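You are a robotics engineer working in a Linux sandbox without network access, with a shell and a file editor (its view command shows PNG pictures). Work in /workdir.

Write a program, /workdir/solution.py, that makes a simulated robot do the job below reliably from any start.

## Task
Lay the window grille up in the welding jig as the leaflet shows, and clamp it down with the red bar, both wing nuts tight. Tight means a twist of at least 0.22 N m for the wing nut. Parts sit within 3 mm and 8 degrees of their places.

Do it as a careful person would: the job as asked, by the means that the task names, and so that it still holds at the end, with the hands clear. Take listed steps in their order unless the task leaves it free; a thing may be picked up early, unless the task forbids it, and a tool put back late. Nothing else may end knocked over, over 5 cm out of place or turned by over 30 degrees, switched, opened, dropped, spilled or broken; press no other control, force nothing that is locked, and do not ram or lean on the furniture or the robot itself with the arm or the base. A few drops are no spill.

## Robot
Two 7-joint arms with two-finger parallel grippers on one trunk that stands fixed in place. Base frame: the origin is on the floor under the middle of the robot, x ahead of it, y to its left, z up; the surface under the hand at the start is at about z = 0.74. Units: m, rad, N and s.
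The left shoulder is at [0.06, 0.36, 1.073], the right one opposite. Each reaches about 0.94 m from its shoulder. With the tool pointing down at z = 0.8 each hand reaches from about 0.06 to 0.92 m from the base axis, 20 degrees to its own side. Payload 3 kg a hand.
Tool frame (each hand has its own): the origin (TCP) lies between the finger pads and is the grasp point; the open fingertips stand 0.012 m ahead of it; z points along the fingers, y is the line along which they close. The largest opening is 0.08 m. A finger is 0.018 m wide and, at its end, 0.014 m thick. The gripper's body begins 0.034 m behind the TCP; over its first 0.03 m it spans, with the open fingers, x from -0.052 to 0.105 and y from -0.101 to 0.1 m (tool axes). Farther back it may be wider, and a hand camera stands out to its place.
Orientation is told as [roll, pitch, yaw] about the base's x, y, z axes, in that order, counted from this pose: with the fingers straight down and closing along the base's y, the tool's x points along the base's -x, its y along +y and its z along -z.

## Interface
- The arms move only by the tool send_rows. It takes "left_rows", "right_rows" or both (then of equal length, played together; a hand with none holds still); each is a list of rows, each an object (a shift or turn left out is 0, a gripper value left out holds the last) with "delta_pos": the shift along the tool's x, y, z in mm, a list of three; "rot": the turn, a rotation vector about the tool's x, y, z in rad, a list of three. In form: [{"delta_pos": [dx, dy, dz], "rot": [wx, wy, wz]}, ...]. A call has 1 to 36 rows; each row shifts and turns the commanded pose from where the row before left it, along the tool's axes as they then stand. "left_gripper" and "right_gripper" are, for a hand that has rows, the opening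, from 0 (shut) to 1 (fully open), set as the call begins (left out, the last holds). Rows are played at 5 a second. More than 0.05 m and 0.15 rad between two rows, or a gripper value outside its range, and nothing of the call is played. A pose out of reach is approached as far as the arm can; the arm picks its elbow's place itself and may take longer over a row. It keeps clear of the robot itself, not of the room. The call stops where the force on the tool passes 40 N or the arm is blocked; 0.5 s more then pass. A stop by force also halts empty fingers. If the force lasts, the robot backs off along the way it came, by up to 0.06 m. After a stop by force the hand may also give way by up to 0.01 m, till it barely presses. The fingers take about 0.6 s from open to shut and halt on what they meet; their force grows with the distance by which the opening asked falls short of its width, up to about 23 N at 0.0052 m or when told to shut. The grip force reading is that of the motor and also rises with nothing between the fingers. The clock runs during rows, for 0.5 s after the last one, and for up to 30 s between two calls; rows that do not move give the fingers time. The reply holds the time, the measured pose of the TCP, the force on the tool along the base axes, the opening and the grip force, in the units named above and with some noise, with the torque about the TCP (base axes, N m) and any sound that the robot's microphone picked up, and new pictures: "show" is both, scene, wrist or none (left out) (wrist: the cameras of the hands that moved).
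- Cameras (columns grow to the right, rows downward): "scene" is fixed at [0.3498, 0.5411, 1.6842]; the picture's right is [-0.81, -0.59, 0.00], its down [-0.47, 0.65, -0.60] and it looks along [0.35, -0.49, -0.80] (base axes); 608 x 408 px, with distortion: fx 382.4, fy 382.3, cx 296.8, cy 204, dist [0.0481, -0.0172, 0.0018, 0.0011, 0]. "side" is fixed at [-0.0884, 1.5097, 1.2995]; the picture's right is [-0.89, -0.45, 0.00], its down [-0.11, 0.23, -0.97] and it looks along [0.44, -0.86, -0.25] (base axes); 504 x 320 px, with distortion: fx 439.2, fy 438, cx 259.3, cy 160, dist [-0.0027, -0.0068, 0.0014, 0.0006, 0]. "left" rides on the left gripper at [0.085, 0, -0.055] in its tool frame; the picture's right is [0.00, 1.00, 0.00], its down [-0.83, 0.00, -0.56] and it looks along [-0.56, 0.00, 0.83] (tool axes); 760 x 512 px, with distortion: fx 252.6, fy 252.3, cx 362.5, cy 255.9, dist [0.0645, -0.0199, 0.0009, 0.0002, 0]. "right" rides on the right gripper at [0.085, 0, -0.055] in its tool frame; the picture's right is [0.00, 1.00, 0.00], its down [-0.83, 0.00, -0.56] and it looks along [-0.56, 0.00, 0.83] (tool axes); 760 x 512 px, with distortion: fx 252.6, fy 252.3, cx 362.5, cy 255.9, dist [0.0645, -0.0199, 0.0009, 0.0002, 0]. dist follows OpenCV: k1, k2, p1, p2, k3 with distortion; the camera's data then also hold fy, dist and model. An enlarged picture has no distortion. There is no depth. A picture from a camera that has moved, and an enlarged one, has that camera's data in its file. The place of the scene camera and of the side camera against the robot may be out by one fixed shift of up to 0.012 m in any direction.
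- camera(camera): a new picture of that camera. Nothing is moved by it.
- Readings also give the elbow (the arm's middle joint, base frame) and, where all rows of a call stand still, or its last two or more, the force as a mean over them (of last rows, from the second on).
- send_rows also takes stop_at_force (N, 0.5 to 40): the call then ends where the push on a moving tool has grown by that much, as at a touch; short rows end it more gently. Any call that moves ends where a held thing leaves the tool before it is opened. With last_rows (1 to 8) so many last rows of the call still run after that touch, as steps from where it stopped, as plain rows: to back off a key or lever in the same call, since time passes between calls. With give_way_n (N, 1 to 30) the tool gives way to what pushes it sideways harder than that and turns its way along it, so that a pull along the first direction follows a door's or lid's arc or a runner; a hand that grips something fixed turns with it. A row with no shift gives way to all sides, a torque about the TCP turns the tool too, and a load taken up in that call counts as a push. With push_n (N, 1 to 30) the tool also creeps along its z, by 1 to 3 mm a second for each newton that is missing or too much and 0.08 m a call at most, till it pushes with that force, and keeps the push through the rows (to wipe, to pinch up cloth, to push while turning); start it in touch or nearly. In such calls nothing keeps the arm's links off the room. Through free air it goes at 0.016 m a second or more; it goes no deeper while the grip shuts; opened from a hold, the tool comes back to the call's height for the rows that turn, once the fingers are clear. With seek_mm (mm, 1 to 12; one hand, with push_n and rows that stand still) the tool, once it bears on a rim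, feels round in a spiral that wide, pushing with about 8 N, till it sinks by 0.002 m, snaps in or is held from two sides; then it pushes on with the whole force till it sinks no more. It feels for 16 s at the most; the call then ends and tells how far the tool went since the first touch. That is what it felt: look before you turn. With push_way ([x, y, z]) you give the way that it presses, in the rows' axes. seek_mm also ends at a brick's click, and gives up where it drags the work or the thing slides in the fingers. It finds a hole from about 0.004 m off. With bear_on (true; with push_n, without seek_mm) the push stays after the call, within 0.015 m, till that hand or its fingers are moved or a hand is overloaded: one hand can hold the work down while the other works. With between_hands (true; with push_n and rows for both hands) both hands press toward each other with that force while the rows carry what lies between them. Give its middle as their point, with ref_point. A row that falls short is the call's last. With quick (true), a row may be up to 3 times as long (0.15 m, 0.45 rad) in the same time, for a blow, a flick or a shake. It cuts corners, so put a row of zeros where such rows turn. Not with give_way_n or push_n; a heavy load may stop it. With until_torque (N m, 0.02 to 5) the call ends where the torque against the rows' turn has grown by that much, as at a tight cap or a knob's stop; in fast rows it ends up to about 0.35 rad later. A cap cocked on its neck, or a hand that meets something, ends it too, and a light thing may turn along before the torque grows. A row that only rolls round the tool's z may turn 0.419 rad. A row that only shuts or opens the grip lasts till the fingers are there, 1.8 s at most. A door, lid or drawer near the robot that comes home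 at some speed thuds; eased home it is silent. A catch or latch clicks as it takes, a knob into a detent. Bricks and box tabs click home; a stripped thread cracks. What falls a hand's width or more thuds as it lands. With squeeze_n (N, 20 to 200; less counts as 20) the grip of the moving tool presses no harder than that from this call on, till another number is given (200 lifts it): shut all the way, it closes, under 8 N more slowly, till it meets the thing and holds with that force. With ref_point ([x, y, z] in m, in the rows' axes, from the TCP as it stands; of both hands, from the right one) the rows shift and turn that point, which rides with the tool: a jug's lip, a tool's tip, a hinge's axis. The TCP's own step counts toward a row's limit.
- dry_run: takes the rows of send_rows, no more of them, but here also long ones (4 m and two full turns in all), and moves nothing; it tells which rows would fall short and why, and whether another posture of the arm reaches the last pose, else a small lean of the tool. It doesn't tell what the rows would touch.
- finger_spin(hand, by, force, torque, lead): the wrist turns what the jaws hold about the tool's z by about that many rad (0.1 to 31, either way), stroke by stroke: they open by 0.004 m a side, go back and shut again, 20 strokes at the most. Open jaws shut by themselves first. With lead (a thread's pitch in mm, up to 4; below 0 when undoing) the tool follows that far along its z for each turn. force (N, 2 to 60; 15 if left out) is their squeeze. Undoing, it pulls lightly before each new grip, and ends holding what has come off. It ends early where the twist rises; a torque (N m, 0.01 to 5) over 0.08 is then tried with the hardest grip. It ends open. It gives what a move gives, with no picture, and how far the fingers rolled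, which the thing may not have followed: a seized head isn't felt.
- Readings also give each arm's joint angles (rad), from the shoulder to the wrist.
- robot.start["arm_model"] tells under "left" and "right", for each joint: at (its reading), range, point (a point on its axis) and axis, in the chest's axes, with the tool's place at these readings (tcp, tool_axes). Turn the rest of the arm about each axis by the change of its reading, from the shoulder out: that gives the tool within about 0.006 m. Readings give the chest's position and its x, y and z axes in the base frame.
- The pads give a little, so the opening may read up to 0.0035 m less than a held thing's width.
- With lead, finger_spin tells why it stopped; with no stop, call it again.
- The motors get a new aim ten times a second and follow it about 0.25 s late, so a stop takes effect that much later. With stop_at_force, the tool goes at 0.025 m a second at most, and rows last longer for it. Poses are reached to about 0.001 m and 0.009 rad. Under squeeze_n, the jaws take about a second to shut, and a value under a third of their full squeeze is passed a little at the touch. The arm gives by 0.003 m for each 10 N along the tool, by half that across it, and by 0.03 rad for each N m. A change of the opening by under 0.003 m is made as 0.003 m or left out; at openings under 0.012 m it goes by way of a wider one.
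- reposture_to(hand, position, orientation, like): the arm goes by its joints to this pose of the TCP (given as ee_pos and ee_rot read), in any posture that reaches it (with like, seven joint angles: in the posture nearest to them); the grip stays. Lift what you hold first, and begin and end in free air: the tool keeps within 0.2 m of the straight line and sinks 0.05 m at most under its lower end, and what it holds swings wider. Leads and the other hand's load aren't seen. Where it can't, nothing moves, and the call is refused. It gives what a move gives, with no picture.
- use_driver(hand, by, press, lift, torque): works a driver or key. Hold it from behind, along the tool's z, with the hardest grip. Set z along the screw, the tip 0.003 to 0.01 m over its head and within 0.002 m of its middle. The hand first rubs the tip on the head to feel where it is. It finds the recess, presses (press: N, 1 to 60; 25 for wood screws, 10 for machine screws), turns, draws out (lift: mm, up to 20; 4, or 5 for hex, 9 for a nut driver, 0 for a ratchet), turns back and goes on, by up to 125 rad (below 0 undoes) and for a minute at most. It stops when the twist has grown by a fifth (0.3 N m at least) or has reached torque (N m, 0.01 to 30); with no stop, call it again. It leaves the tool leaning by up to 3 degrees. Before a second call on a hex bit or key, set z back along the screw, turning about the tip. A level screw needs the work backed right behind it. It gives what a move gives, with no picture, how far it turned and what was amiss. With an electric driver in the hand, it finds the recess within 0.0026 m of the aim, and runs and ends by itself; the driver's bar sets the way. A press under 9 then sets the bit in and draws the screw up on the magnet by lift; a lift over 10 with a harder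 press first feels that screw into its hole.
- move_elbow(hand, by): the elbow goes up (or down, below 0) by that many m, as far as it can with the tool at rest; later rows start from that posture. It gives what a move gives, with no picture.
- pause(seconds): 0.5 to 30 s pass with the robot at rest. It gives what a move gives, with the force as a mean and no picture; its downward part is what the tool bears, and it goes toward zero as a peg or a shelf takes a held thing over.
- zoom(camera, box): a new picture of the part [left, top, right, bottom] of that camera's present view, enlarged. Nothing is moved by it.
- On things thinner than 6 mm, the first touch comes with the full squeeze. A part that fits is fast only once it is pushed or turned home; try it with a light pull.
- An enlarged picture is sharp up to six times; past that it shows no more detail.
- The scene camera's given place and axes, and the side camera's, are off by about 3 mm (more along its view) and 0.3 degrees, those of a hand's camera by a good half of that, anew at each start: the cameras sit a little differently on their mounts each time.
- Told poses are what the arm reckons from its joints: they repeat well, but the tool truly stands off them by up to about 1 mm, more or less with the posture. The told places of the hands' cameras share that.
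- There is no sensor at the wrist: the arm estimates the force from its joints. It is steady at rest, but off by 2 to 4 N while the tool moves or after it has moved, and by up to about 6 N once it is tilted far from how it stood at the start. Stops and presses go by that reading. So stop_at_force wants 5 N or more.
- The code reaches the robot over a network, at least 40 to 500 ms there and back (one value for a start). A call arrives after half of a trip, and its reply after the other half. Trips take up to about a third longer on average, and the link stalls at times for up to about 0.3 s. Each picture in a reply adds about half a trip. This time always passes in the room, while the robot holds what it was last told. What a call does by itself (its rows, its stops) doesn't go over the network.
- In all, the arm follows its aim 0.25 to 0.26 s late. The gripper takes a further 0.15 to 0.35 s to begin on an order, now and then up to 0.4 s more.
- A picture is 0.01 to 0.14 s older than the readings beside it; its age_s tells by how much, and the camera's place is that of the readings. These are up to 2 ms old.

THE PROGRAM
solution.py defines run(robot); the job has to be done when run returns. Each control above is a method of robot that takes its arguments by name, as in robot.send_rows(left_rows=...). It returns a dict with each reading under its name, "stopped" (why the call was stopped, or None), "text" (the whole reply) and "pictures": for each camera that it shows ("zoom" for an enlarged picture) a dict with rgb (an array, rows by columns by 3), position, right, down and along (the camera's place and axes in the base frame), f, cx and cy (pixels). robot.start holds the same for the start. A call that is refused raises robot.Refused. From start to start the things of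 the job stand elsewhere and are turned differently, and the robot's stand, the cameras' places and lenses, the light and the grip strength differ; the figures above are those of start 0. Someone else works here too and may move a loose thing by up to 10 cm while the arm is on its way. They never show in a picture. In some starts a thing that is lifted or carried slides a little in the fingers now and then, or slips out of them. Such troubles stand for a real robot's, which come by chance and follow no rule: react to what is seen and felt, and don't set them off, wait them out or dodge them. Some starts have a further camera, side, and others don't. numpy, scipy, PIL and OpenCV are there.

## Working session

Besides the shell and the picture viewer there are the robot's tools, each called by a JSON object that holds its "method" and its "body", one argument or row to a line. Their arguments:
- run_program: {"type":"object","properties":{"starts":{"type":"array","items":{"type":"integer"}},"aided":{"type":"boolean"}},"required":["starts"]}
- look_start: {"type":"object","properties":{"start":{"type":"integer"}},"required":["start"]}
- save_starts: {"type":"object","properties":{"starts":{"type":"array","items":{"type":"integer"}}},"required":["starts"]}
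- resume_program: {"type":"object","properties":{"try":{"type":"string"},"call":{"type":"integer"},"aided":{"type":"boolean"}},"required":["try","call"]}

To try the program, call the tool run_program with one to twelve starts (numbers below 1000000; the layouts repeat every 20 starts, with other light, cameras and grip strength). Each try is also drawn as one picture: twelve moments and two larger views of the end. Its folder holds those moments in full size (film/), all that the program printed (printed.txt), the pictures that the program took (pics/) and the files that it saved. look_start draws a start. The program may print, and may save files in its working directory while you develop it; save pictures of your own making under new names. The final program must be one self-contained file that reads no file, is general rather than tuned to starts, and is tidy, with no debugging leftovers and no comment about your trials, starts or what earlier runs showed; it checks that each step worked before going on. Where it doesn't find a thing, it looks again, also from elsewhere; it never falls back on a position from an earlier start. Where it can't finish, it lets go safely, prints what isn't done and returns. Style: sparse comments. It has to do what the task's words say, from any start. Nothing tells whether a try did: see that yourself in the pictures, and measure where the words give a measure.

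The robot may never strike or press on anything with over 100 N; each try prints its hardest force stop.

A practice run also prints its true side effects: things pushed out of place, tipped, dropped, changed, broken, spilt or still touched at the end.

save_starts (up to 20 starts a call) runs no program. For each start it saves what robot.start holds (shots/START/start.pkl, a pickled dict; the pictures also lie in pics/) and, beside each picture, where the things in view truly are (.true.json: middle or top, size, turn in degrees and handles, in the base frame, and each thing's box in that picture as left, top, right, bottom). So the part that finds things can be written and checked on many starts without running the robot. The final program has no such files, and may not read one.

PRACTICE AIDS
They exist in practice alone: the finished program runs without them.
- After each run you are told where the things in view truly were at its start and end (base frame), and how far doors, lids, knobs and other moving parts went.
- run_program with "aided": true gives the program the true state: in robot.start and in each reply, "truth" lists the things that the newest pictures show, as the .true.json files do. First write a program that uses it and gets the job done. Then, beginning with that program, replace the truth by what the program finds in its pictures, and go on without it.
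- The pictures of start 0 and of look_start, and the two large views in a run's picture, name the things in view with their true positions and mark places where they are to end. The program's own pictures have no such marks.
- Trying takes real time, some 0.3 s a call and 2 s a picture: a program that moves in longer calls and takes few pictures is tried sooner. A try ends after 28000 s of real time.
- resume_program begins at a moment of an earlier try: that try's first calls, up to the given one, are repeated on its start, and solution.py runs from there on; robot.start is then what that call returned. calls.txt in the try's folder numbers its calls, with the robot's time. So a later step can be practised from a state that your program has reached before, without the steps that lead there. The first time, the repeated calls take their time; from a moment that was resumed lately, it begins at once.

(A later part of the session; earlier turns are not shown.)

```bash
cd /workdir; wc -l src/*.py solution.py; ls runs | tail
```

```text
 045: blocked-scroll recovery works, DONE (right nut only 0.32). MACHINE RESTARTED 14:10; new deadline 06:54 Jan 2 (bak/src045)
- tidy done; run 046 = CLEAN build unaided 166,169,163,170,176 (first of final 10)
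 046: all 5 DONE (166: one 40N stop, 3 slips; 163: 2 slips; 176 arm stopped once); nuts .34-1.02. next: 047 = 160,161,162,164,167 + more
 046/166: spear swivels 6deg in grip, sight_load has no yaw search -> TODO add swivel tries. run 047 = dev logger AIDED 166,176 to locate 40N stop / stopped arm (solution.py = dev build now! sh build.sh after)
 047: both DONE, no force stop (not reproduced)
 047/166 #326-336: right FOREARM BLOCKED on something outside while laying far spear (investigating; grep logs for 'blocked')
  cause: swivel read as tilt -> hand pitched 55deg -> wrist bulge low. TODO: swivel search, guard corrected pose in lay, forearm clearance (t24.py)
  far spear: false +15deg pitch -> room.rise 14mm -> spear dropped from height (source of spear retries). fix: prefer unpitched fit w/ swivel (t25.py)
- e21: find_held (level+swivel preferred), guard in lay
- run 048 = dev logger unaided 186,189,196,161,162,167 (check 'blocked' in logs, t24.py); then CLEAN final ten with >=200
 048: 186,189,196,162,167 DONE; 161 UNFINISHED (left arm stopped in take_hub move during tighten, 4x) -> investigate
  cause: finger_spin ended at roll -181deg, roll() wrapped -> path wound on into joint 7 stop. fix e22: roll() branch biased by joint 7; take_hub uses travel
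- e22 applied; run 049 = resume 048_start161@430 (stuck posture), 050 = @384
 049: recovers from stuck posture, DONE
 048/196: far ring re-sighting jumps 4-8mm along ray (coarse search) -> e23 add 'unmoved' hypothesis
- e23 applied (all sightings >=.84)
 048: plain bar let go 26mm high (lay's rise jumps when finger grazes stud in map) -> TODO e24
   306 src/10_shapes.py
   161 src/20_vision.py
   496 src/25_detect.py
   218 src/30_arm.py
   362 src/40_plan.py
   690 src/50_job.py
  2233 solution.py
  4466 total
046_start176
047_start166
047_start176
048_start161
048_start162
048_start167
048_start186
048_start189
048_start196
049_start161
```

```bash
cd /workdir; cat src/50_job.py
```

```text
# ---------------------------------------------------------------- the job

NUT_OPENING, WING_PLAY, TWIST, LEAST_TWIST = 54 * MM, 30 * DEG, 0.75, 0.28
ELBOW_RADIUS, HEADROOM, SEAT_TOLERANCE = 0.115, 9 * MM, 2.3 * MM


class Mishap(Exception):
    """A step went wrong; the part is looked for again near this spot."""

    def __init__(self, what, spot=None):
        super().__init__(what)
        self.spot = spot


class Unfinished(Exception):
    pass


class Job:
    SURVEY = [(0, 0.33, 0.42), (-0.17, -0.31, 0.33), (0.08, -0.33, 0.33)]
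    SEARCH = [(x, y, 0.3) for y in (0, -0.23, -0.45, 0.27, 0.54) for x in (0.03, -0.22)]

    def __init__(self, robot):
        self.robot = robot
        self.arms = [Arm(robot, 'left'), Arm(robot, 'right')]
        self.jig = None
        self.loose, self.placed, self.cloth = [], [], np.zeros((0, 3))
        self.failures, self.mistaken, self.misfits, self.headroom = [], [], [], HEADROOM

    # -- moving about

    def room(self, without=()):
        obstacles = [apply(p.pose, p.shape.skin) for p in self.loose + self.placed if p not in without]
        return Room(self.jig, self.cloth, obstacles, self.failures)

    def other(self, arm):
        return self.arms[arm is self.arms[0]]

    def nearer(self, spot):
        return self.arms[int(spot[1] < 0)]

    def park(self, arm):
        rest = tool_at((0.48, self.jig[1, 3] + 0.44 * arm.side, self.jig[2, 3] + 0.2))
        if norm(arm.tool[:3, 3] - rest[:3, 3]) > 0.03:
            self.travel(arm, rest, alone=False)

    def travel(self, arm, goal, opening=None, alone=True):
        """Moves over everything on the table, as low as that allows."""
        if alone:
            self.park(self.other(arm))
        room, routes = self.room(), []
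        points = np.vstack([finger_skin(arm.width)[::4], finger_skin(opening or arm.width)[::4], HAND_SKIN]
                           + ([apply(arm.load.pose, arm.load.shape.skin[::11])] if arm.load else []))
        for retreat in (0, 0.07, 0.15):
            ends = [arm.tool] + [moved(T, retreat * self.inward(T)) for T in (arm.tool, goal)] + [goal]
            level = [raised(T, self.jig[2, 3] - T[2, 3]) for T in ends]
            swept = [apply(T, points) for T in arm.path(level[1:], 0.06, level[0])]
            depths = np.array([max(room.depth(q, wide=True), room.cloth_depth(q)) for q in swept])
            height = self.jig[2, 3] + self.headroom + depths[depths < 1].max(initial=0)
            ends = [raised(T, max(height - T[2, 3], 0)) for T in ends]
            strained = np.isinf(strain(arm, np.array(arm.path(ends[1:], 0.06, ends[0]))))
            routes.append((height + 0.2 * retreat + 0.02 * (depths > 1).sum() + 0.005 * strained.sum(), ends))
        route = min(routes, key=lambda r: r[0])[1] + [goal]
        self.mind_elbow(arm, route)
        self.move(arm, *route, speed=0.12 if arm.load else 0.22, opening=opening)

    def inward(self, T):
        """The way from the leaflet and the walls into the open."""
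        x, y, _ = apply(inv(self.jig), T[:3, 3])
        return self.jig[:3, :3] @ [-float(x > -0.05), 0.7 * float(y < SIDE_WALL + 0.2), 0]

    def mind_elbow(self, arm, route):
        """Changes posture first if on this route the elbow would near the wall or the joints would wind up."""
        lifted = raised(route[0], 0.04)
        path = arm.path(route, 0.2, lifted)

        def cost(start):
            angles, joints = arm.linkage.follow(start, path)
            spare = apply(inv(self.jig), joints[:, 3])[:, 1].min() - SIDE_WALL - ELBOW_RADIUS
            beyond = np.abs(angles - np.clip(angles, *arm.linkage.limits.T)).max()
            return (max(-spare, 0) / (5 * MM) + 10 * beyond + np.abs(angles[:, 2]).max() ** 2
                    + 0.3 * np.abs(start - arm.angles).max())

        best = min(arm.postures(lifted), key=cost)
        if cost(best) < cost(arm.angles) - 0.5:
            self.move(arm, lifted, speed=0.12)
            arm.reposture(best)
            route[0] = lifted

    def stand_at(self, arm, T):
        """Brings the open hand to a pose for looking, or as near to it as there is room."""
        room = self.room()
        poses = [moved(T, self.inward(T) * back) for back in np.arange(0, 0.25, 0.01)]
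        self.travel(arm, next((U for U in poses if room.rise(U, FULL_OPENING) < 0), poses[-1]), FULL_OPENING)

    def move(self, arm, *goals, **options):
        """Moves through free air; anything that ends the move early is a mishap."""
        done = arm.go(*goals, **options)
        self.check_load(arm)
        if not done and norm(arm.tool[:3, 3] - goals[-1][:3, 3]) > 4 * MM:
            self.headroom = min(self.headroom + 0.02, 0.07) if arm.reply['stopped'] else HEADROOM
            raise Mishap(f'the {arm.name} arm was stopped on its way', arm.tool[:3, 3])

    @staticmethod
    def check_load(arm):
        if arm.load and (arm.width < 0.4 * MM or 'left the tool' in (arm.reply['stopped'] or '')):
            shape, arm.load = arm.load.shape, None
            raise Mishap(f'the {shape.name} slipped out of the fingers', arm.tool[:3, 3])

    # -- looking

    def find_jig(self):
        height = 0.756
        plate = plate_in([View(p) for p in self.robot.start['pictures'].values()], height, 4 * MM)
        guesses = ([plate[0]] if plate else []) + [np.array([0.65, y, height]) for y in (0, -0.25, 0.25)]
        for arm in self.arms[::-1]:
            for guess, yaw in itertools.product(guesses, (0.5, 0.2)):
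                self.jig = flat(*guess) if arm is self.arms[1] else self.jig
                self.travel(arm, arm.vantage(guess, 0.3, -arm.side * yaw), FULL_OPENING)
                calibrated = arm.calibrate()
                view = arm.look(guess + lattice((-0.17, 0.17), (-0.18, 0.18), [0]))
                plate = plate_in([view], height, MM)
                seen = plate and fit_jig(view, *plate)
                if seen and seen.score > 0.7 and (calibrated or yaw < 0.5):
                    break
            else:
                raise Unfinished('the jig was not found')
            if arm is self.arms[1]:
                self.jig, guesses = seen.pose, [seen.pose[:3, 3]]
            arm.correct(view, seen.pose @ inv(self.jig))
            arm.border = self.jig[1, 3] - 0.2 * arm.side

    def observe(self, spot, distance, yaw=0.0):
        """Looks down on a spot and updates the list of loose parts."""
        spot = np.r_[spot[:2], self.jig[2, 3]]
        arm = self.nearer(spot)
        self.stand_at(arm, arm.vantage(spot, distance, yaw + arm.bearing(spot)))
        view = arm.look(spot + lattice((-0.55, 0.55), (-0.6, 0.6), [0]) * distance)
        found = find_parts(view, self.jig, self.loose, self.placed, [s for s in SHAPES if self.wanted(s)])
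        found = [p for p in found if self.credible(p)]
        for old in self.loose:
            own = apply(old.pose, old.shape.sparse)
            rivals = [p for p in found if (p.distance(own) < 3 * MM).mean() > 0.2]
            aside = view.shows(view.project(own)).mean() < 0.95 or norm(old.at - spot) > 0.6 * distance
            if aside and all(p.merit < old.merit for p in rivals):
                found = [p for p in found if p not in rivals] + [old]
        self.loose = [p for shape in SHAPES for p in sorted((p for p in found if p.shape is shape),
                                                            key=lambda p: -p.merit)[:self.wanted(shape)]]
        cloth = cloth_in(view, self.jig)
        self.cloth = max(self.cloth, cloth, key=len)
        return view

    def credible(self, part):
        """Marks a sighting down for each close look that found no such part there."""
        part.score -= 0.1 * sum(p.shape is part.shape and norm(p.at - part.at) < 10 * MM for p in self.mistaken)
        return part.score > 0.6

    def wanted(self, shape):
        return len(dict(LEAFLET)[shape]) - sum(p.shape is shape for p in self.placed)

    def missing(self, shape):
        return self.wanted(shape) - sum(p.shape is shape for p in self.loose)

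    def look_for(self, shape, spot, distance, yaw):
        """Looks at a spot, and from a second side if a missing part may lie on other parts there."""
        view, arm = self.observe(spot, distance, yaw), self.nearer(spot)
        others = self.loose + self.placed
        guesses = fallen_guesses(shape, view, self.jig, others) if self.missing(shape) else []
        if guesses:
            spot = np.r_[spot[:2], self.jig[2, 3]]
            self.stand_at(arm, arm.vantage(spot, distance, yaw + arm.bearing(spot) + arm.side * 60 * DEG, 30))
            views = [view, arm.look([T[:3, 3] for T in guesses], shape.radius + 0.03)]
            found = filter(self.credible, (fit_fallen(shape, T, views, self.jig, others) for T in guesses))
            self.loose += sorted(found, key=lambda p: -p.score)[:1]

    def search(self, shape):
        for yaw in (0, 0.6):
            for x, y, distance in self.SURVEY + self.SEARCH:
                self.look_for(shape, apply(self.jig, (x, y, 0)), distance, yaw)
                if not self.missing(shape):
                    return
            self.mistaken = []
        raise Unfinished(f'a {shape.name} was not found')

    def register(self, arm, view, *parts):
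        """Corrects the arm's idea of where it is by what the view shows of the jig."""
        high = [p for p in self.placed if p.shape in (CLAMP, NUT)]
        hidden = view.hidden | view.cover([(p.shape.prisms, p.pose) for p in (*parts, *high)], 4)
        covered = hidden | view.cover([(p.shape.prisms, p.pose) for p in self.placed] + [(POSTS, self.jig)], 4)
        shown = view.shows(view.project(apply(self.jig, DRAWING.points)), covered)
        points, tangents = [DRAWING.points[shown]], [DRAWING.tangents[shown]]
        for part in self.placed:
            shape, T = part.shape, inv(self.jig) @ part.pose
            top = (shape.points[:, 2] > 5 * MM) & view.shows(view.project(apply(part.pose, shape.points)), hidden)
            points.append(apply(T, shape.points[top]))
            tangents.append(shape.tangents[top] @ T[:3, :3].T)
        marks = Marks(np.vstack(points), np.vstack(tangents), np.arange(sum(map(len, points))) < shown.sum())
        seen = fit(marks, self.jig, [view], (3, 3, 3, 0.03, 0.03, 0.3),
                   prior=moved(self.jig, turn=turn_between(np.eye(4), arm.frame)))
        if seen.score > 0.6 and seen.count > 40:
            arm.correct(view, seen.pose @ inv(self.jig))
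        view.screens = list(self.placed)
        view.discount_glare()
        return seen

    def sight_load(self, arm):
        """Measures where the held part is against the jig."""
        load, shape = arm.load, arm.load.shape
        near = apply(load.pose, shape.points)
        view = arm.look(apply(arm.tool, near[np.abs(near[:, 0]) < 0.1]), 0.035)
        self.register(arm, view, Part(shape, arm.tool @ load.pose))
        seen = find_held(shape, arm.tool, load.pose, view)
        found = with_end_found(shape, seen.pose, view) if shape in SQUARE_BARS else seen.pose
        if seen.score < 0.6 or found is None:
            raise Mishap(f'the {shape.name} does not lie in the fingers as it should')
        load.pose = inv(arm.tool) @ found

    # -- handling parts

    def pick(self, plan):
        arm, part, shape, askew = plan.arm, plan.part, plan.part.shape, pose(turn=(plan.askew, 0, 0))

        def before(height):
            T = part.pose @ askew @ plan.hold
            return moved(T, unit(UP - T[:3, 1] * T[2, 1]) * height)

        self.travel(arm, before(35 * MM), plan.opening)
        view = arm.look(apply(part.pose, shape.points), 15 * MM)
        if self.in_jig(part):
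            self.register(arm, view, part)
        seen = find_again(part, view)
        if seen.score < (0.65 if self.failures else 0.77):
            self.failures.append(before(0))
            self.mistaken.append(part)
            self.loose.remove(part)
            raise Mishap(f'the {shape.name} is not where it was', part.at)
        planned, part.pose = part.pose, seen.pose
        rise = max(self.room([part]).rise(before(0), plan.opening), 0)
        if norm(turn_between(planned, part.pose)) > 8 * DEG or rise > 2 * MM:
            raise Mishap(f'the {shape.name} needs another grip')
        plan.hold = inv(part.pose @ askew) @ before(rise)
        self.failures.append(before(0))
        for aside in at_height([(0, 0), *circle(MM, n=3)], 0):
            self.move(arm, moved(before(17 * MM), aside), speed=0.05)
            arm.go(moved(before(0), aside), speed=0.025, stop_at_force=10)
            if arm.tool[2, 3] - before(0)[2, 3] < 2.5 * MM:
                break
        else:
            arm.go(before(25 * MM), speed=0.05)
            raise Mishap(f'the fingers met something beside the {shape.name}', part.at)
        arm.grip(0)
        self.loose.remove(part)
        arm.load = Part(shape, inv(arm.tool) @ part.pose @ askew)
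        arm.load.pose[1, 3] = inv(plan.hold)[1, 3]
        surplus = arm.width / MM - plan.grip.width
        if arm.width < 0.4 * MM or not -7.5 < surplus < (6 if shape in SQUARE_BARS else 2.5):
            self.release(arm, plan.opening)
            raise Mishap(f'the grip on the {shape.name} failed', part.at)
        self.move(arm, before(14 * MM), speed=0.05)
        self.failures.pop()
        if surplus > 2.5:
            raise Mishap(f'the {shape.name} is held by its edges')

    def release(self, arm, opening):
        """Opens the fingers, but not so far that they wedge inside the part, and lifts them."""
        arm.load, held = None, arm.width
        arm.grip(opening)
        if arm.width < opening - 1.5 * MM:
            arm.grip((held + arm.width) / 2)
        arm.go(raised(arm.tool, 0.012), raised(arm.tool, 0.04), speed=0.05)

    def put_down(self, arm, goal):
        final, opening = goal @ inv(arm.load.pose), arm.width + (4.5 if arm.load.shape is SCROLL else 10) * MM
        final = raised(final, max(self.room().rise(final, opening), 0.5 * MM))
        self.travel(arm, raised(final, 15 * MM))
        arm.go(final, speed=0.025, stop_at_force=10)
        self.loose.append(Part(arm.load.shape, goal))
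        self.release(arm, opening)

    def unload(self, arm):
        """Lays the held part on the table and returns where."""
        shape, spot = arm.load.shape, self.free_spot([arm.load])
        puts, goals = put_down_poses(shape, inv(arm.load.pose)[None], spot, self.jig)
        self.put_down(arm, goals[0, (strain(arm, puts) + awkwardness(shape, goals)).argmin()])
        return spot

    def shove(self, plan):
        """Slides a part that cannot be gripped where it lies into the open."""
        _, arm, part, start, end, from_above = plan
        shift = (end - start)[:3, 3]
        self.observe(part.at, 0.22 + part.shape.radius)
        if all(norm(p.at - part.at) > 5 * MM for p in self.loose if p.shape is part.shape):
            raise Mishap(f'the {part.shape.name} is not where it was')
        self.failures.append(start)
        self.travel(arm, raised(start, 0.025), 0)
< truncated lines 298-390 >
...raised(touch, 0.03), speed=0.05)

    def confirm(self, arm, shape, place):
        """Counts the part as placed if it is seen to sit in its place."""
        part, offset = self.inspect(arm, shape, place)
        if shape is CLAMP and np.isinf(offset) and gap(shape, part.pose, place)[1] < 12 * MM:
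            self.settle(part)
            part, offset = self.inspect(arm, shape, place)
        inward = (place[:3, 3] - part.at) @ self.outward(place)
        beside = apply(self.jig, apply(inv(self.jig), place[:3, 3]) * [-1 if shape is SCROLL else 0, 1, 1])
        if (shape in (RING, SCROLL) and np.isfinite(offset) and inward > (0.8 if shape is RING else 1.3) * MM
                and all(norm(p.at - beside) > 0.01 for p in self.placed)):
            self.nudge(max(self.arms, key=lambda a: a.slack(tool_at(beside))), part, place)
            part, offset = self.inspect(arm, shape, place)
        if offset > SEAT_TOLERANCE:
            self.loose.append(part)
            self.misfits.append(part)
            raise Mishap(f'the {shape.name} does not sit in its place')
        self.placed.append(replace(part, view=None))

    def review(self):
        """Looks the whole grille over; a part that has come out of its place counts as loose again."""
        arm = self.nearer(self.jig[:3, 3])
        self.stand_at(arm, arm.vantage(self.jig[:3, 3], 0.3, -arm.side * 45 * DEG, 30))
        view = arm.look(apply(self.jig, DRAWING.points), 0.02)
        self.register(arm, view)
        for part in list(self.placed):
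            shape, top = part.shape, part.shape.points[:, 2] > 5 * MM
            seen = fit(Marks(shape.points[top], shape.tangents[top]), part.pose, [view], (1, 1, 0.05, 0.02, 0.02, 2),
                       (1.2, 0.8))
            if seen.score < 0.65 or gap(shape, seen.pose, part.pose)[0] > 2 * MM:
                self.placed.remove(part)
                place = min(self.open_places(), key=lambda step: norm(step[1][:3, 3] - part.at))[1]
                try:
                    self.confirm(arm, shape, place)
                except Mishap:
                    self.look_for(shape, part.at, 0.22 + shape.radius, 0)

    def sight_nut(self, arm, place):
        """The nut on the stud under the hand, or None."""
        view = arm.look([place[:3, 3]], 0.06)
        self.register(arm, view, *(Part(NUT, place @ S) for S in turns(12)))
        steps = nudges((MM, 3), (MM, 3), (5 * MM, 11), (0, 1), (0, 1), (90 * DEG, 46))
        seen = track(NUT, raised(place, 3 * MM) @ steps, view, (0.2, 0.2, 2, 0.1, 0.1, 5))
        return Part(NUT, seen.pose, seen.score) if seen.score > 0.65 else None

    def run_down(self, arm, place):
        """Spins the held nut down to just above the clamp, which would tip under one tight nut alone."""
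        arm.load, due = None, 2 * np.pi * FREE_RUN / THREAD_LEAD
        for _ in range(5):
            arm.read(self.robot.finger_spin(hand=arm.name, by=min(due, 18.5), lead=THREAD_LEAD / MM, torque=0.3))
            due -= arm.reply.get('fingers rolled', 0)
            if arm.reply['stopped'] or due < 2 * np.pi:
                break
        self.release(arm, NUT_OPENING)
        nut = self.sight_nut(arm, place)
        if not nut:
            raise Mishap('the wing nut is not on its stud', place[:3, 3])
        self.placed.append(nut)
        with contextlib.suppress(Mishap):
            self.turn_nut(place, max(due, 0))

    def take_hub(self, place, way):
        """Grips a nut by its hub, where the jaws cannot cam off the wings, to turn it that way (1 tightens)."""
        arm = self.nearer(place[:3, 3] - self.jig[:3, 3])
        nut = norm((arm.tool - place)[:2, 3]) < 5 * MM and self.sight_nut(arm, place)
        for yaw in (0, 0.8, -0.8):
            if not nut:
                self.travel(arm, tool_at(place[:3, 3] + UP * 0.05, arm.middle_yaw(place) + yaw), NUT_OPENING)
                nut = self.sight_nut(arm, place)
        if not nut:
            raise Unfinished('a wing nut is not on its stud')
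        point = np.r_[place[:2, 3], max(nut.at[2], place[2, 3]) + 8.5 * MM]
        grips = [tool_at(point, yaw_of(nut.pose) - way * WING_PLAY + k * np.pi) for k in (0, 1)]
        start = max((T for T in grips if abs(arm.roll(T)) < 145 * DEG), key=lambda T: way * arm.roll(T))
        self.travel(arm, raised(start, 0.03))
        arm.go(start, speed=0.025, stop_at_force=10)
        arm.grip(0)
        return arm, nut

    def turn_nut(self, place, angle):
        """Turns a nut that far, or until it resists tightening; returns whether it resisted."""
        way, due, step = np.sign(angle), abs(angle), 5 * DEG
        screw = pose((0, 0, THREAD_LEAD * way * step / (2 * np.pi)), (0, 0, way * step))
        while due > step / 2:
            arm, nut = self.take_hub(place, way)
            rows = min(round(min(way * arm.roll(arm.tool) + 140 * DEG, due) / step), 34)
            arm.play([screw] * rows + [STILL] * 2, until_torque=TWIST if way > 0 else 3 * TWIST)
            resisted = 'torque' in (arm.reply['stopped'] or '')
            self.release(arm, NUT_OPENING)
            due -= rows * step
            if resisted and nut.at[2] < place[2, 3] + 3 * MM:
                return True
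        return False

    def holds(self, place):
        """Measures the twist that turns the nut back by a hair, and tightens it again."""
        arm, _ = self.take_hub(place, -1)
        torques = []
        for rows in (4, 1, 1):
            arm.play([pose(turn=(0, 0, -3 * DEG))] * rows)
            torques.append(arm.reply[arm.name + '_torque'][2])
        arm.grip(NUT_OPENING)
        twist = self.robot.pause(seconds=0.5)[arm.name + '_torque'][2] - np.mean(torques)
        self.release(arm, NUT_OPENING)
        print(f'the {arm.name} wing nut holds {twist:.2f} N m')
        return self.turn_nut(place, 2 * np.pi) and twist > LEAST_TWIST

    def tighten(self):
        """A nut that came down on a tipped clamp jams without holding; then both are eased and it goes first."""
        second, first = (place for shape, place in self.places() if shape is NUT)
        for tries in range(4):
            if tries:
                self.turn_nut(second, -np.pi / 2)
                self.turn_nut(first, -2 * np.pi * tries)
            for place in (first, second):
                self.turn_nut(place, 16 * np.pi)
            if not self.holds(second):
                first, second = second, first
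            elif self.holds(first):
                return
        raise Unfinished('a wing nut did not get tight')

    def free_spot(self, parts):
        """A spot for one of these parts on the bare table before the board, where both hands reach."""
        spots = apply(self.jig, lattice([BOARD[0, 0] - 0.075, BOARD[0, 0] - 0.11], np.arange(-0.2, 0.21, 0.02), [0]))
        others = np.vstack([self.cloth, [self.jig[:3, 3]]] + [apply(p.pose, p.shape.sparse) for p in self.loose
                                                              if [p] != parts])
        clear = norm(spots[:, None, :2] - others[:, :2]).min(1) - parts[0].shape.radius
        return spots[(np.minimum(clear, 0.07) - 0.1 * np.abs(spots[:, 1]) + 0.1 * spots[:, 0]).argmax()]

    def direct(self, parts, place, allowance, gone=()):
        """The best plan straight to the place, unless it costs that much more than one with an ideal grip."""
        planner = functools.partial(plan_direct, place=place)
        room = self.room(without=self.loose)
        ideals = [planner(arm, Part(parts[0].shape, place), room, np.inf, ideal=True) for arm in self.arms]
        if not any(ideals):
            raise Unfinished(f'the place of a {parts[0].shape.name} cannot be reached')
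        return best_plan(planner, self.arms, parts, lambda taken: self.room([*taken, *gone]),
                         min(plan.cost for plan in ideals if plan) + allowance)

    def detour(self, parts, place=None):
        """The best plan that moves one of these parts to where it is easier to take to the place."""
        shape, spot, onward = parts[0].shape, self.free_spot(parts), [0]

        def best(candidates, costs, room_for):
            return best_plan(functools.partial(plan_fetch, spot=spot, onward=costs), self.arms, candidates, room_for)

        if place is not None and shape in (SCROLL, SPEAR):
            lying = [set_down(shape, pose(spot) @ S, self.jig) for S in turns(12)]
            plans = [self.direct([Part(shape, T)], place, 3, parts) for T in lying]
            onward = [plan.cost if plan else 12 for plan in plans]
        elif shape is NUT and tilt_of(parts[0].pose) > 60 * DEG:
            lying = [set_down(shape, pose(spot) @ S @ pose(-parts[0].at) @ parts[0].pose, self.jig) for S in turns(12)]
            plans = [best([Part(shape, T)], onward, lambda _: self.room(parts)) for T in lying]
            onward = [0.3 * plan.cost if plan else 6 for plan in plans]
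        return best(parts, (onward + np.roll(onward, 1) + np.roll(onward, -1)) / 3, self.room)

    def fetch(self, parts, place=None):
        plan = self.detour(parts, place)
        if not plan or self.room().dent(plan.part.pose @ plan.hold) > SLIGHT_DENT:
            shoves = [s for part in parts for arm in self.arms for s in plan_shoves(arm, part, self.room([part]))]
            if shoves:
                self.shove(min(shoves, key=lambda shove: shove.cost))
                return
        if not plan:
            return self.make_room(parts[0])
        self.pick(plan)
        self.put_down(plan.arm, plan.goal)
        self.observe(plan.goal[:3, 3], 0.2 + plan.part.shape.radius)

    def make_room(self, part):
        """Takes out the ornament beside which a fallen part cannot be gripped."""
        near = [p for p in self.placed if p.shape in (SCROLL, RING, DIAMOND) and norm(p.at - part.at) < 0.05]
        if not near or part.score < 0.75:
            self.mistaken.append(part)
            raise Mishap(f'the {part.shape.name} cannot be gripped', part.at)
        self.loose.append(min(near, key=lambda p: norm(p.at - part.at)))
        self.placed.remove(self.loose[-1])
        self.fetch(self.loose[-1:])

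    def in_jig(self, part):
        return outside(PLATE, apply(inv(self.jig) @ part.pose, part.shape.sparse)).min() < -5 * MM

    def on_top(self, part):
        q = apply(inv(self.jig) @ part.pose, part.shape.sparse)
        return self.in_jig(part) or q[:, 2].mean() > BOARD_TOP + 11 * MM

    def attempt(self, shape, place, patient):
        """Brings a part one step nearer to this place; returns whether another place comes next."""
        if self.missing(shape):
            self.search(shape)
        blocked = len(self.misfits) > 1 and shape is not CLAMP
        strays = [p for p in self.loose if self.in_jig(p) and (blocked if p.shape is shape else p.score > 0.75)]
        if strays:
            self.fetch([max(strays, key=lambda p: p.at[2])])
            return False
        if blocked:
            self.misfits, count = [], len(self.placed)
            self.review()
            return len(self.placed) < count
        parts = [p for p in self.loose if p.shape is shape]
        parts = [p for p in parts if self.on_top(p)] or parts
        for part in parts:
            there = norm(part.at - place[:3, 3]) < 1.5 * MM and tilt_of(part.pose) < DEG
            if there and shape is not NUT and part not in self.misfits:
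                self.loose.remove(part)
                self.confirm(self.nearer(part.at), shape, place)
                return True
        plan = self.direct(parts, place, 1.2 if patient else 6)
        if not plan:
            self.fetch(parts, place)
            return False
        self.pick(plan)
        entered = self.lay(plan)
        if shape in (CLAMP, NUT) and not entered:
            raise Mishap(f'the {shape.name} did not go over the stud')
        if shape is NUT:
            self.run_down(plan.arm, place)
            return True
        self.release(plan.arm, release_opening(plan.grip))
        self.confirm(plan.arm, shape, place)
        return True

    def fill(self, shape, place):
        spot, regrips = None, 0
        self.failures, self.mistaken, self.misfits, self.headroom = [], [], [], HEADROOM
        for tries in range(24):
            try:
                for arm in self.arms:
                    spot = self.unload(arm) if arm.load else spot
                if spot is not None:
                    self.look_for(shape, spot, 0.22 + shape.radius, (0, 0, 0.6, -0.6)[tries % 4])
                    spot = None
                if tries % 8 == 7:
                    self.survey()
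                if self.attempt(shape, place, regrips < 2):
                    return
                regrips += 1
            except Mishap as mishap:
                print(f'{mishap}; trying again')
                spot = mishap.spot
        raise Unfinished(f'a {shape.name} would not go into its place')

    def places(self):
        return [(shape, self.jig @ flat(x * MM, y * MM, z * MM, yaw * DEG))
                for shape, places in LEAFLET for x, y, z, yaw in places]

    def open_places(self):
        return [(shape, place) for shape, place in self.places()
                if not any(p.shape is shape and norm(p.at - place[:3, 3]) < 0.015 for p in self.placed)]

    def survey(self):
        for x, y, distance in self.SURVEY:
            self.observe(apply(self.jig, (x, y, 0)), distance)

    @staticmethod
    def persist(step, *arguments):
        for _ in range(3):
            try:
                return step(*arguments)
            except Mishap as mishap:
                print(f'{mishap}; trying again')
        return step(*arguments)

    def assemble(self):
        reviews = 0
        for _ in range(2 * len(self.places())):
            if not self.open_places():
                return self.persist(self.tighten)
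            if self.open_places()[0][0] is CLAMP and reviews < 4:
                self.persist(self.review)
                reviews += 1
            self.fill(*self.open_places()[0])
        raise Unfinished('parts keep coming out of their places')

    def left_to_do(self):
        missing = [f'{self.wanted(shape)} x {shape.name}' for shape, _ in LEAFLET if self.wanted(shape)]
        return ', '.join(missing + ['tightening the wing nuts'])

    def clear_hands(self):
        for arm in sorted(self.arms, key=lambda arm: not arm.load):
            if arm.load:
                self.unload(arm)
            if self.jig is not None:
                self.park(arm)


def run(robot):
    job = Job(robot)
    try:
        job.persist(job.find_jig)
        job.persist(job.survey)
        job.assemble()
        print('The grille is laid up and clamped, and both wing nuts are tight.')
    except (Unfinished, Mishap, robot.Refused) as trouble:
        print(f'Not finished: {trouble}. Not done: {job.left_to_do()}.')
    try:
        job.persist(job.clear_hands)
    except (Mishap, robot.Refused) as trouble:
        print(f'The hands are not clear: {trouble}.')
```

```bash
cd /workdir; sed -n 294,395p src/50_job.py
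```

```text
        if all(norm(p.at - part.at) > 5 * MM for p in self.loose if p.shape is part.shape):
            raise Mishap(f'the {part.shape.name} is not where it was')
        self.failures.append(start)
        self.travel(arm, raised(start, 0.025), 0)
        if from_above:
            arm.touch_down(start)
            arm.go(moved(arm.tool, shift), speed=0.025, push_n=12, push_way=(-start[2, :3]).tolist())
        elif arm.go(start, speed=0.025, stop_at_force=10):
            arm.go(end, moved(end, -unit(shift) * 5 * MM), speed=0.025, stop_at_force=15)
        self.move(arm, raised(arm.tool, 0.04), speed=0.05)
        self.observe(part.at + arm.tool[:3, 3] - start[:3, 3], 0.22 + part.shape.radius)

    def lower(self, arm, final, shallow):
        """Lowers the held part, circling for the way in. In a shallow grip it can catch on an edge unfelt."""
        for radius in (0, 1.3 * MM, 0.7 * MM, 2.1 * MM):
            if radius:
                pressed = raised(final, max(arm.tool[2, 3] - final[2, 3] - 0.7 * MM, 0.5 * MM))
                arm.go(*[moved(pressed, (*p, 0)) for p in circle(radius, n=12)], pressed, speed=0.01,
                       stop_at_force=25)
            arm.go(final, speed=0.01, stop_at_force=9)
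            self.check_load(arm)
            if arm.tool[2, 3] - final[2, 3] < (3.2 if arm.load.shape is NUT else 2) * MM and (radius or not shallow):
                return True
        return False

    def heel_in(self, arm, goal):
        """Puts one end of a bar down between the rails, presses it against its rail and lowers the other end."""
        heel = np.sign(apply(inv(goal) @ arm.tool, CAMERA[:3, 3])[0]) * goal[:3, 0]
        stages = [(-2.5, 20, 3), (-2.5, 11, 3), (1.3, 11, 3), (1.3, 6.5, 0), (0, 6.5, 0)]
        arm.go(*[moved(goal, (heel * along + UP * up) * MM, np.cross(UP, heel) * tilt * DEG) @ inv(arm.load.pose)
                 for along, up, tilt in stages], speed=0.01, stop_at_force=25)

    def lay(self, plan):
        """Brings the held part over its place, lines it up by sight and lowers it."""
        arm, shape = plan.arm, plan.part.shape
        rim = STUD_HEIGHT * MM if shape in (CLAMP, NUT) else 12 * MM
        hover = raised(plan.goal, self.jig[2, 3] + rim + 5 * MM - apply(plan.goal, shape.corners)[:, 2].min())
        shown = moved(hover, (-18 * MM * (shape is CLAMP), 0, 3 * MM))
        self.travel(arm, raised(shown, 4 * MM) @ inv(arm.load.pose))
        for _ in range(4):
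            self.sight_load(arm)
            held = inv(arm.load.pose)
            rise = max(self.room().rise(plan.goal @ held, release_opening(plan.grip)), 0)
            awkward = rise > 5 * MM or np.isinf(strain(arm, plan.goal @ held))
            if awkward and norm(turn_between(plan.hold, held)) > 9 * DEG:
                raise Mishap(f'the {shape.name} has turned in the fingers')
            if max(gap(shape, arm.tool @ arm.load.pose, shown)) < 2.5 * MM:
                break
            self.move(arm, shown @ held, speed=0.03)
        off_rail = self.outward(plan.goal) * {RING: -1.8 * MM, SPEAR: 1.8 * MM}.get(shape, 0)
        final = raised(plan.goal @ held, rise)
        self.move(arm, moved(hover, off_rail) @ held, speed=0.03)
        if shape is RING:
            return self.lower(arm, moved(final, off_rail), True) and arm.go(final, speed=0.01, stop_at_force=12)
        if shape in (PLAIN, TWISTED):
            self.heel_in(arm, plan.goal)
        if shape is SPEAR:
            over_pins = raised(plan.goal @ held, 9 * MM)
            arm.go(moved(over_pins, off_rail), over_pins, speed=0.01, stop_at_force=15)
        return self.lower(arm, final, rise > 2 * MM and shape not in BARS)

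    def outward(self, place):
        return self.jig[:3, 0] * np.sign(place[0, 3] - self.jig[0, 3])

    def inspect(self, arm, shape, place):
        """Looks aslant at a place, in doubt from two sides. Returns the part there and how far off it is."""
        views = []
        for yaw in (-45, 25):
            self.stand_at(arm, arm.vantage(place[:3, 3], 0.24, arm.side * yaw * DEG, 34))
            views.append(arm.look(apply(place, shape.points), 0.025))
            self.register(arm, views[-1], Part(shape, place), Part(shape, raised(place, 6 * MM)))
            seen, offset = fit_seated(shape, place, views)
            if offset < SEAT_TOLERANCE and seen.score > 0.7:
                break
        if seen.score < 0.55:
            raise Mishap(f'the {shape.name} is not seen in its place', place[:3, 3])
        return Part(shape, seen.pose, seen.score, views[0]), offset

    def nudge(self, arm, part, place):
        """Pushes a seated ring or scroll out against its rail, to leave room for the part that comes next to it."""
        out = self.outward(place)
        touch = apply(place, [0, -4 * MM * (part.shape is SCROLL), 3 * MM + FINGER_TIP])
        end = tool_at(touch - out * (part.shape.high[0] + FINGER_HALF_WIDTH - 0.7 * MM), yaw_of(self.jig))
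        start = moved(end, -out * 8 * MM)
        self.travel(arm, raised(start, 15 * MM), 0)
        arm.go(start, end, start, speed=0.01, stop_at_force=12)
        self.move(arm, raised(start, 0.03), speed=0.05)

    def settle(self, part):
        """Rubs on the higher end of a bar that hangs just above its place."""
        end = max(apply(part.pose, part.shape.high * [[0.7, 0, 1], [-0.7, 0, 1]]), key=lambda p: p[2])
        arm = self.nearer(end - self.jig[:3, 3])
        touch = tool_at(end + UP * FINGER_TIP, -arm.side * 45 * DEG)
        self.travel(arm, raised(touch, 8 * MM), 0)
        arm.touch_down(touch)
        arm.go(*[moved(arm.tool, (*p, 0)) for p in circle(1.5 * MM, n=12)], speed=0.01, push_n=10)
        self.move(arm, raised(touch, 0.03), speed=0.05)

    def confirm(self, arm, shape, place):
        """Counts the part as placed if it is seen to sit in its place."""
        part, offset = self.inspect(arm, shape, place)
        if shape is CLAMP and np.isinf(offset) and gap(shape, part.pose, place)[1] < 12 * MM:
```

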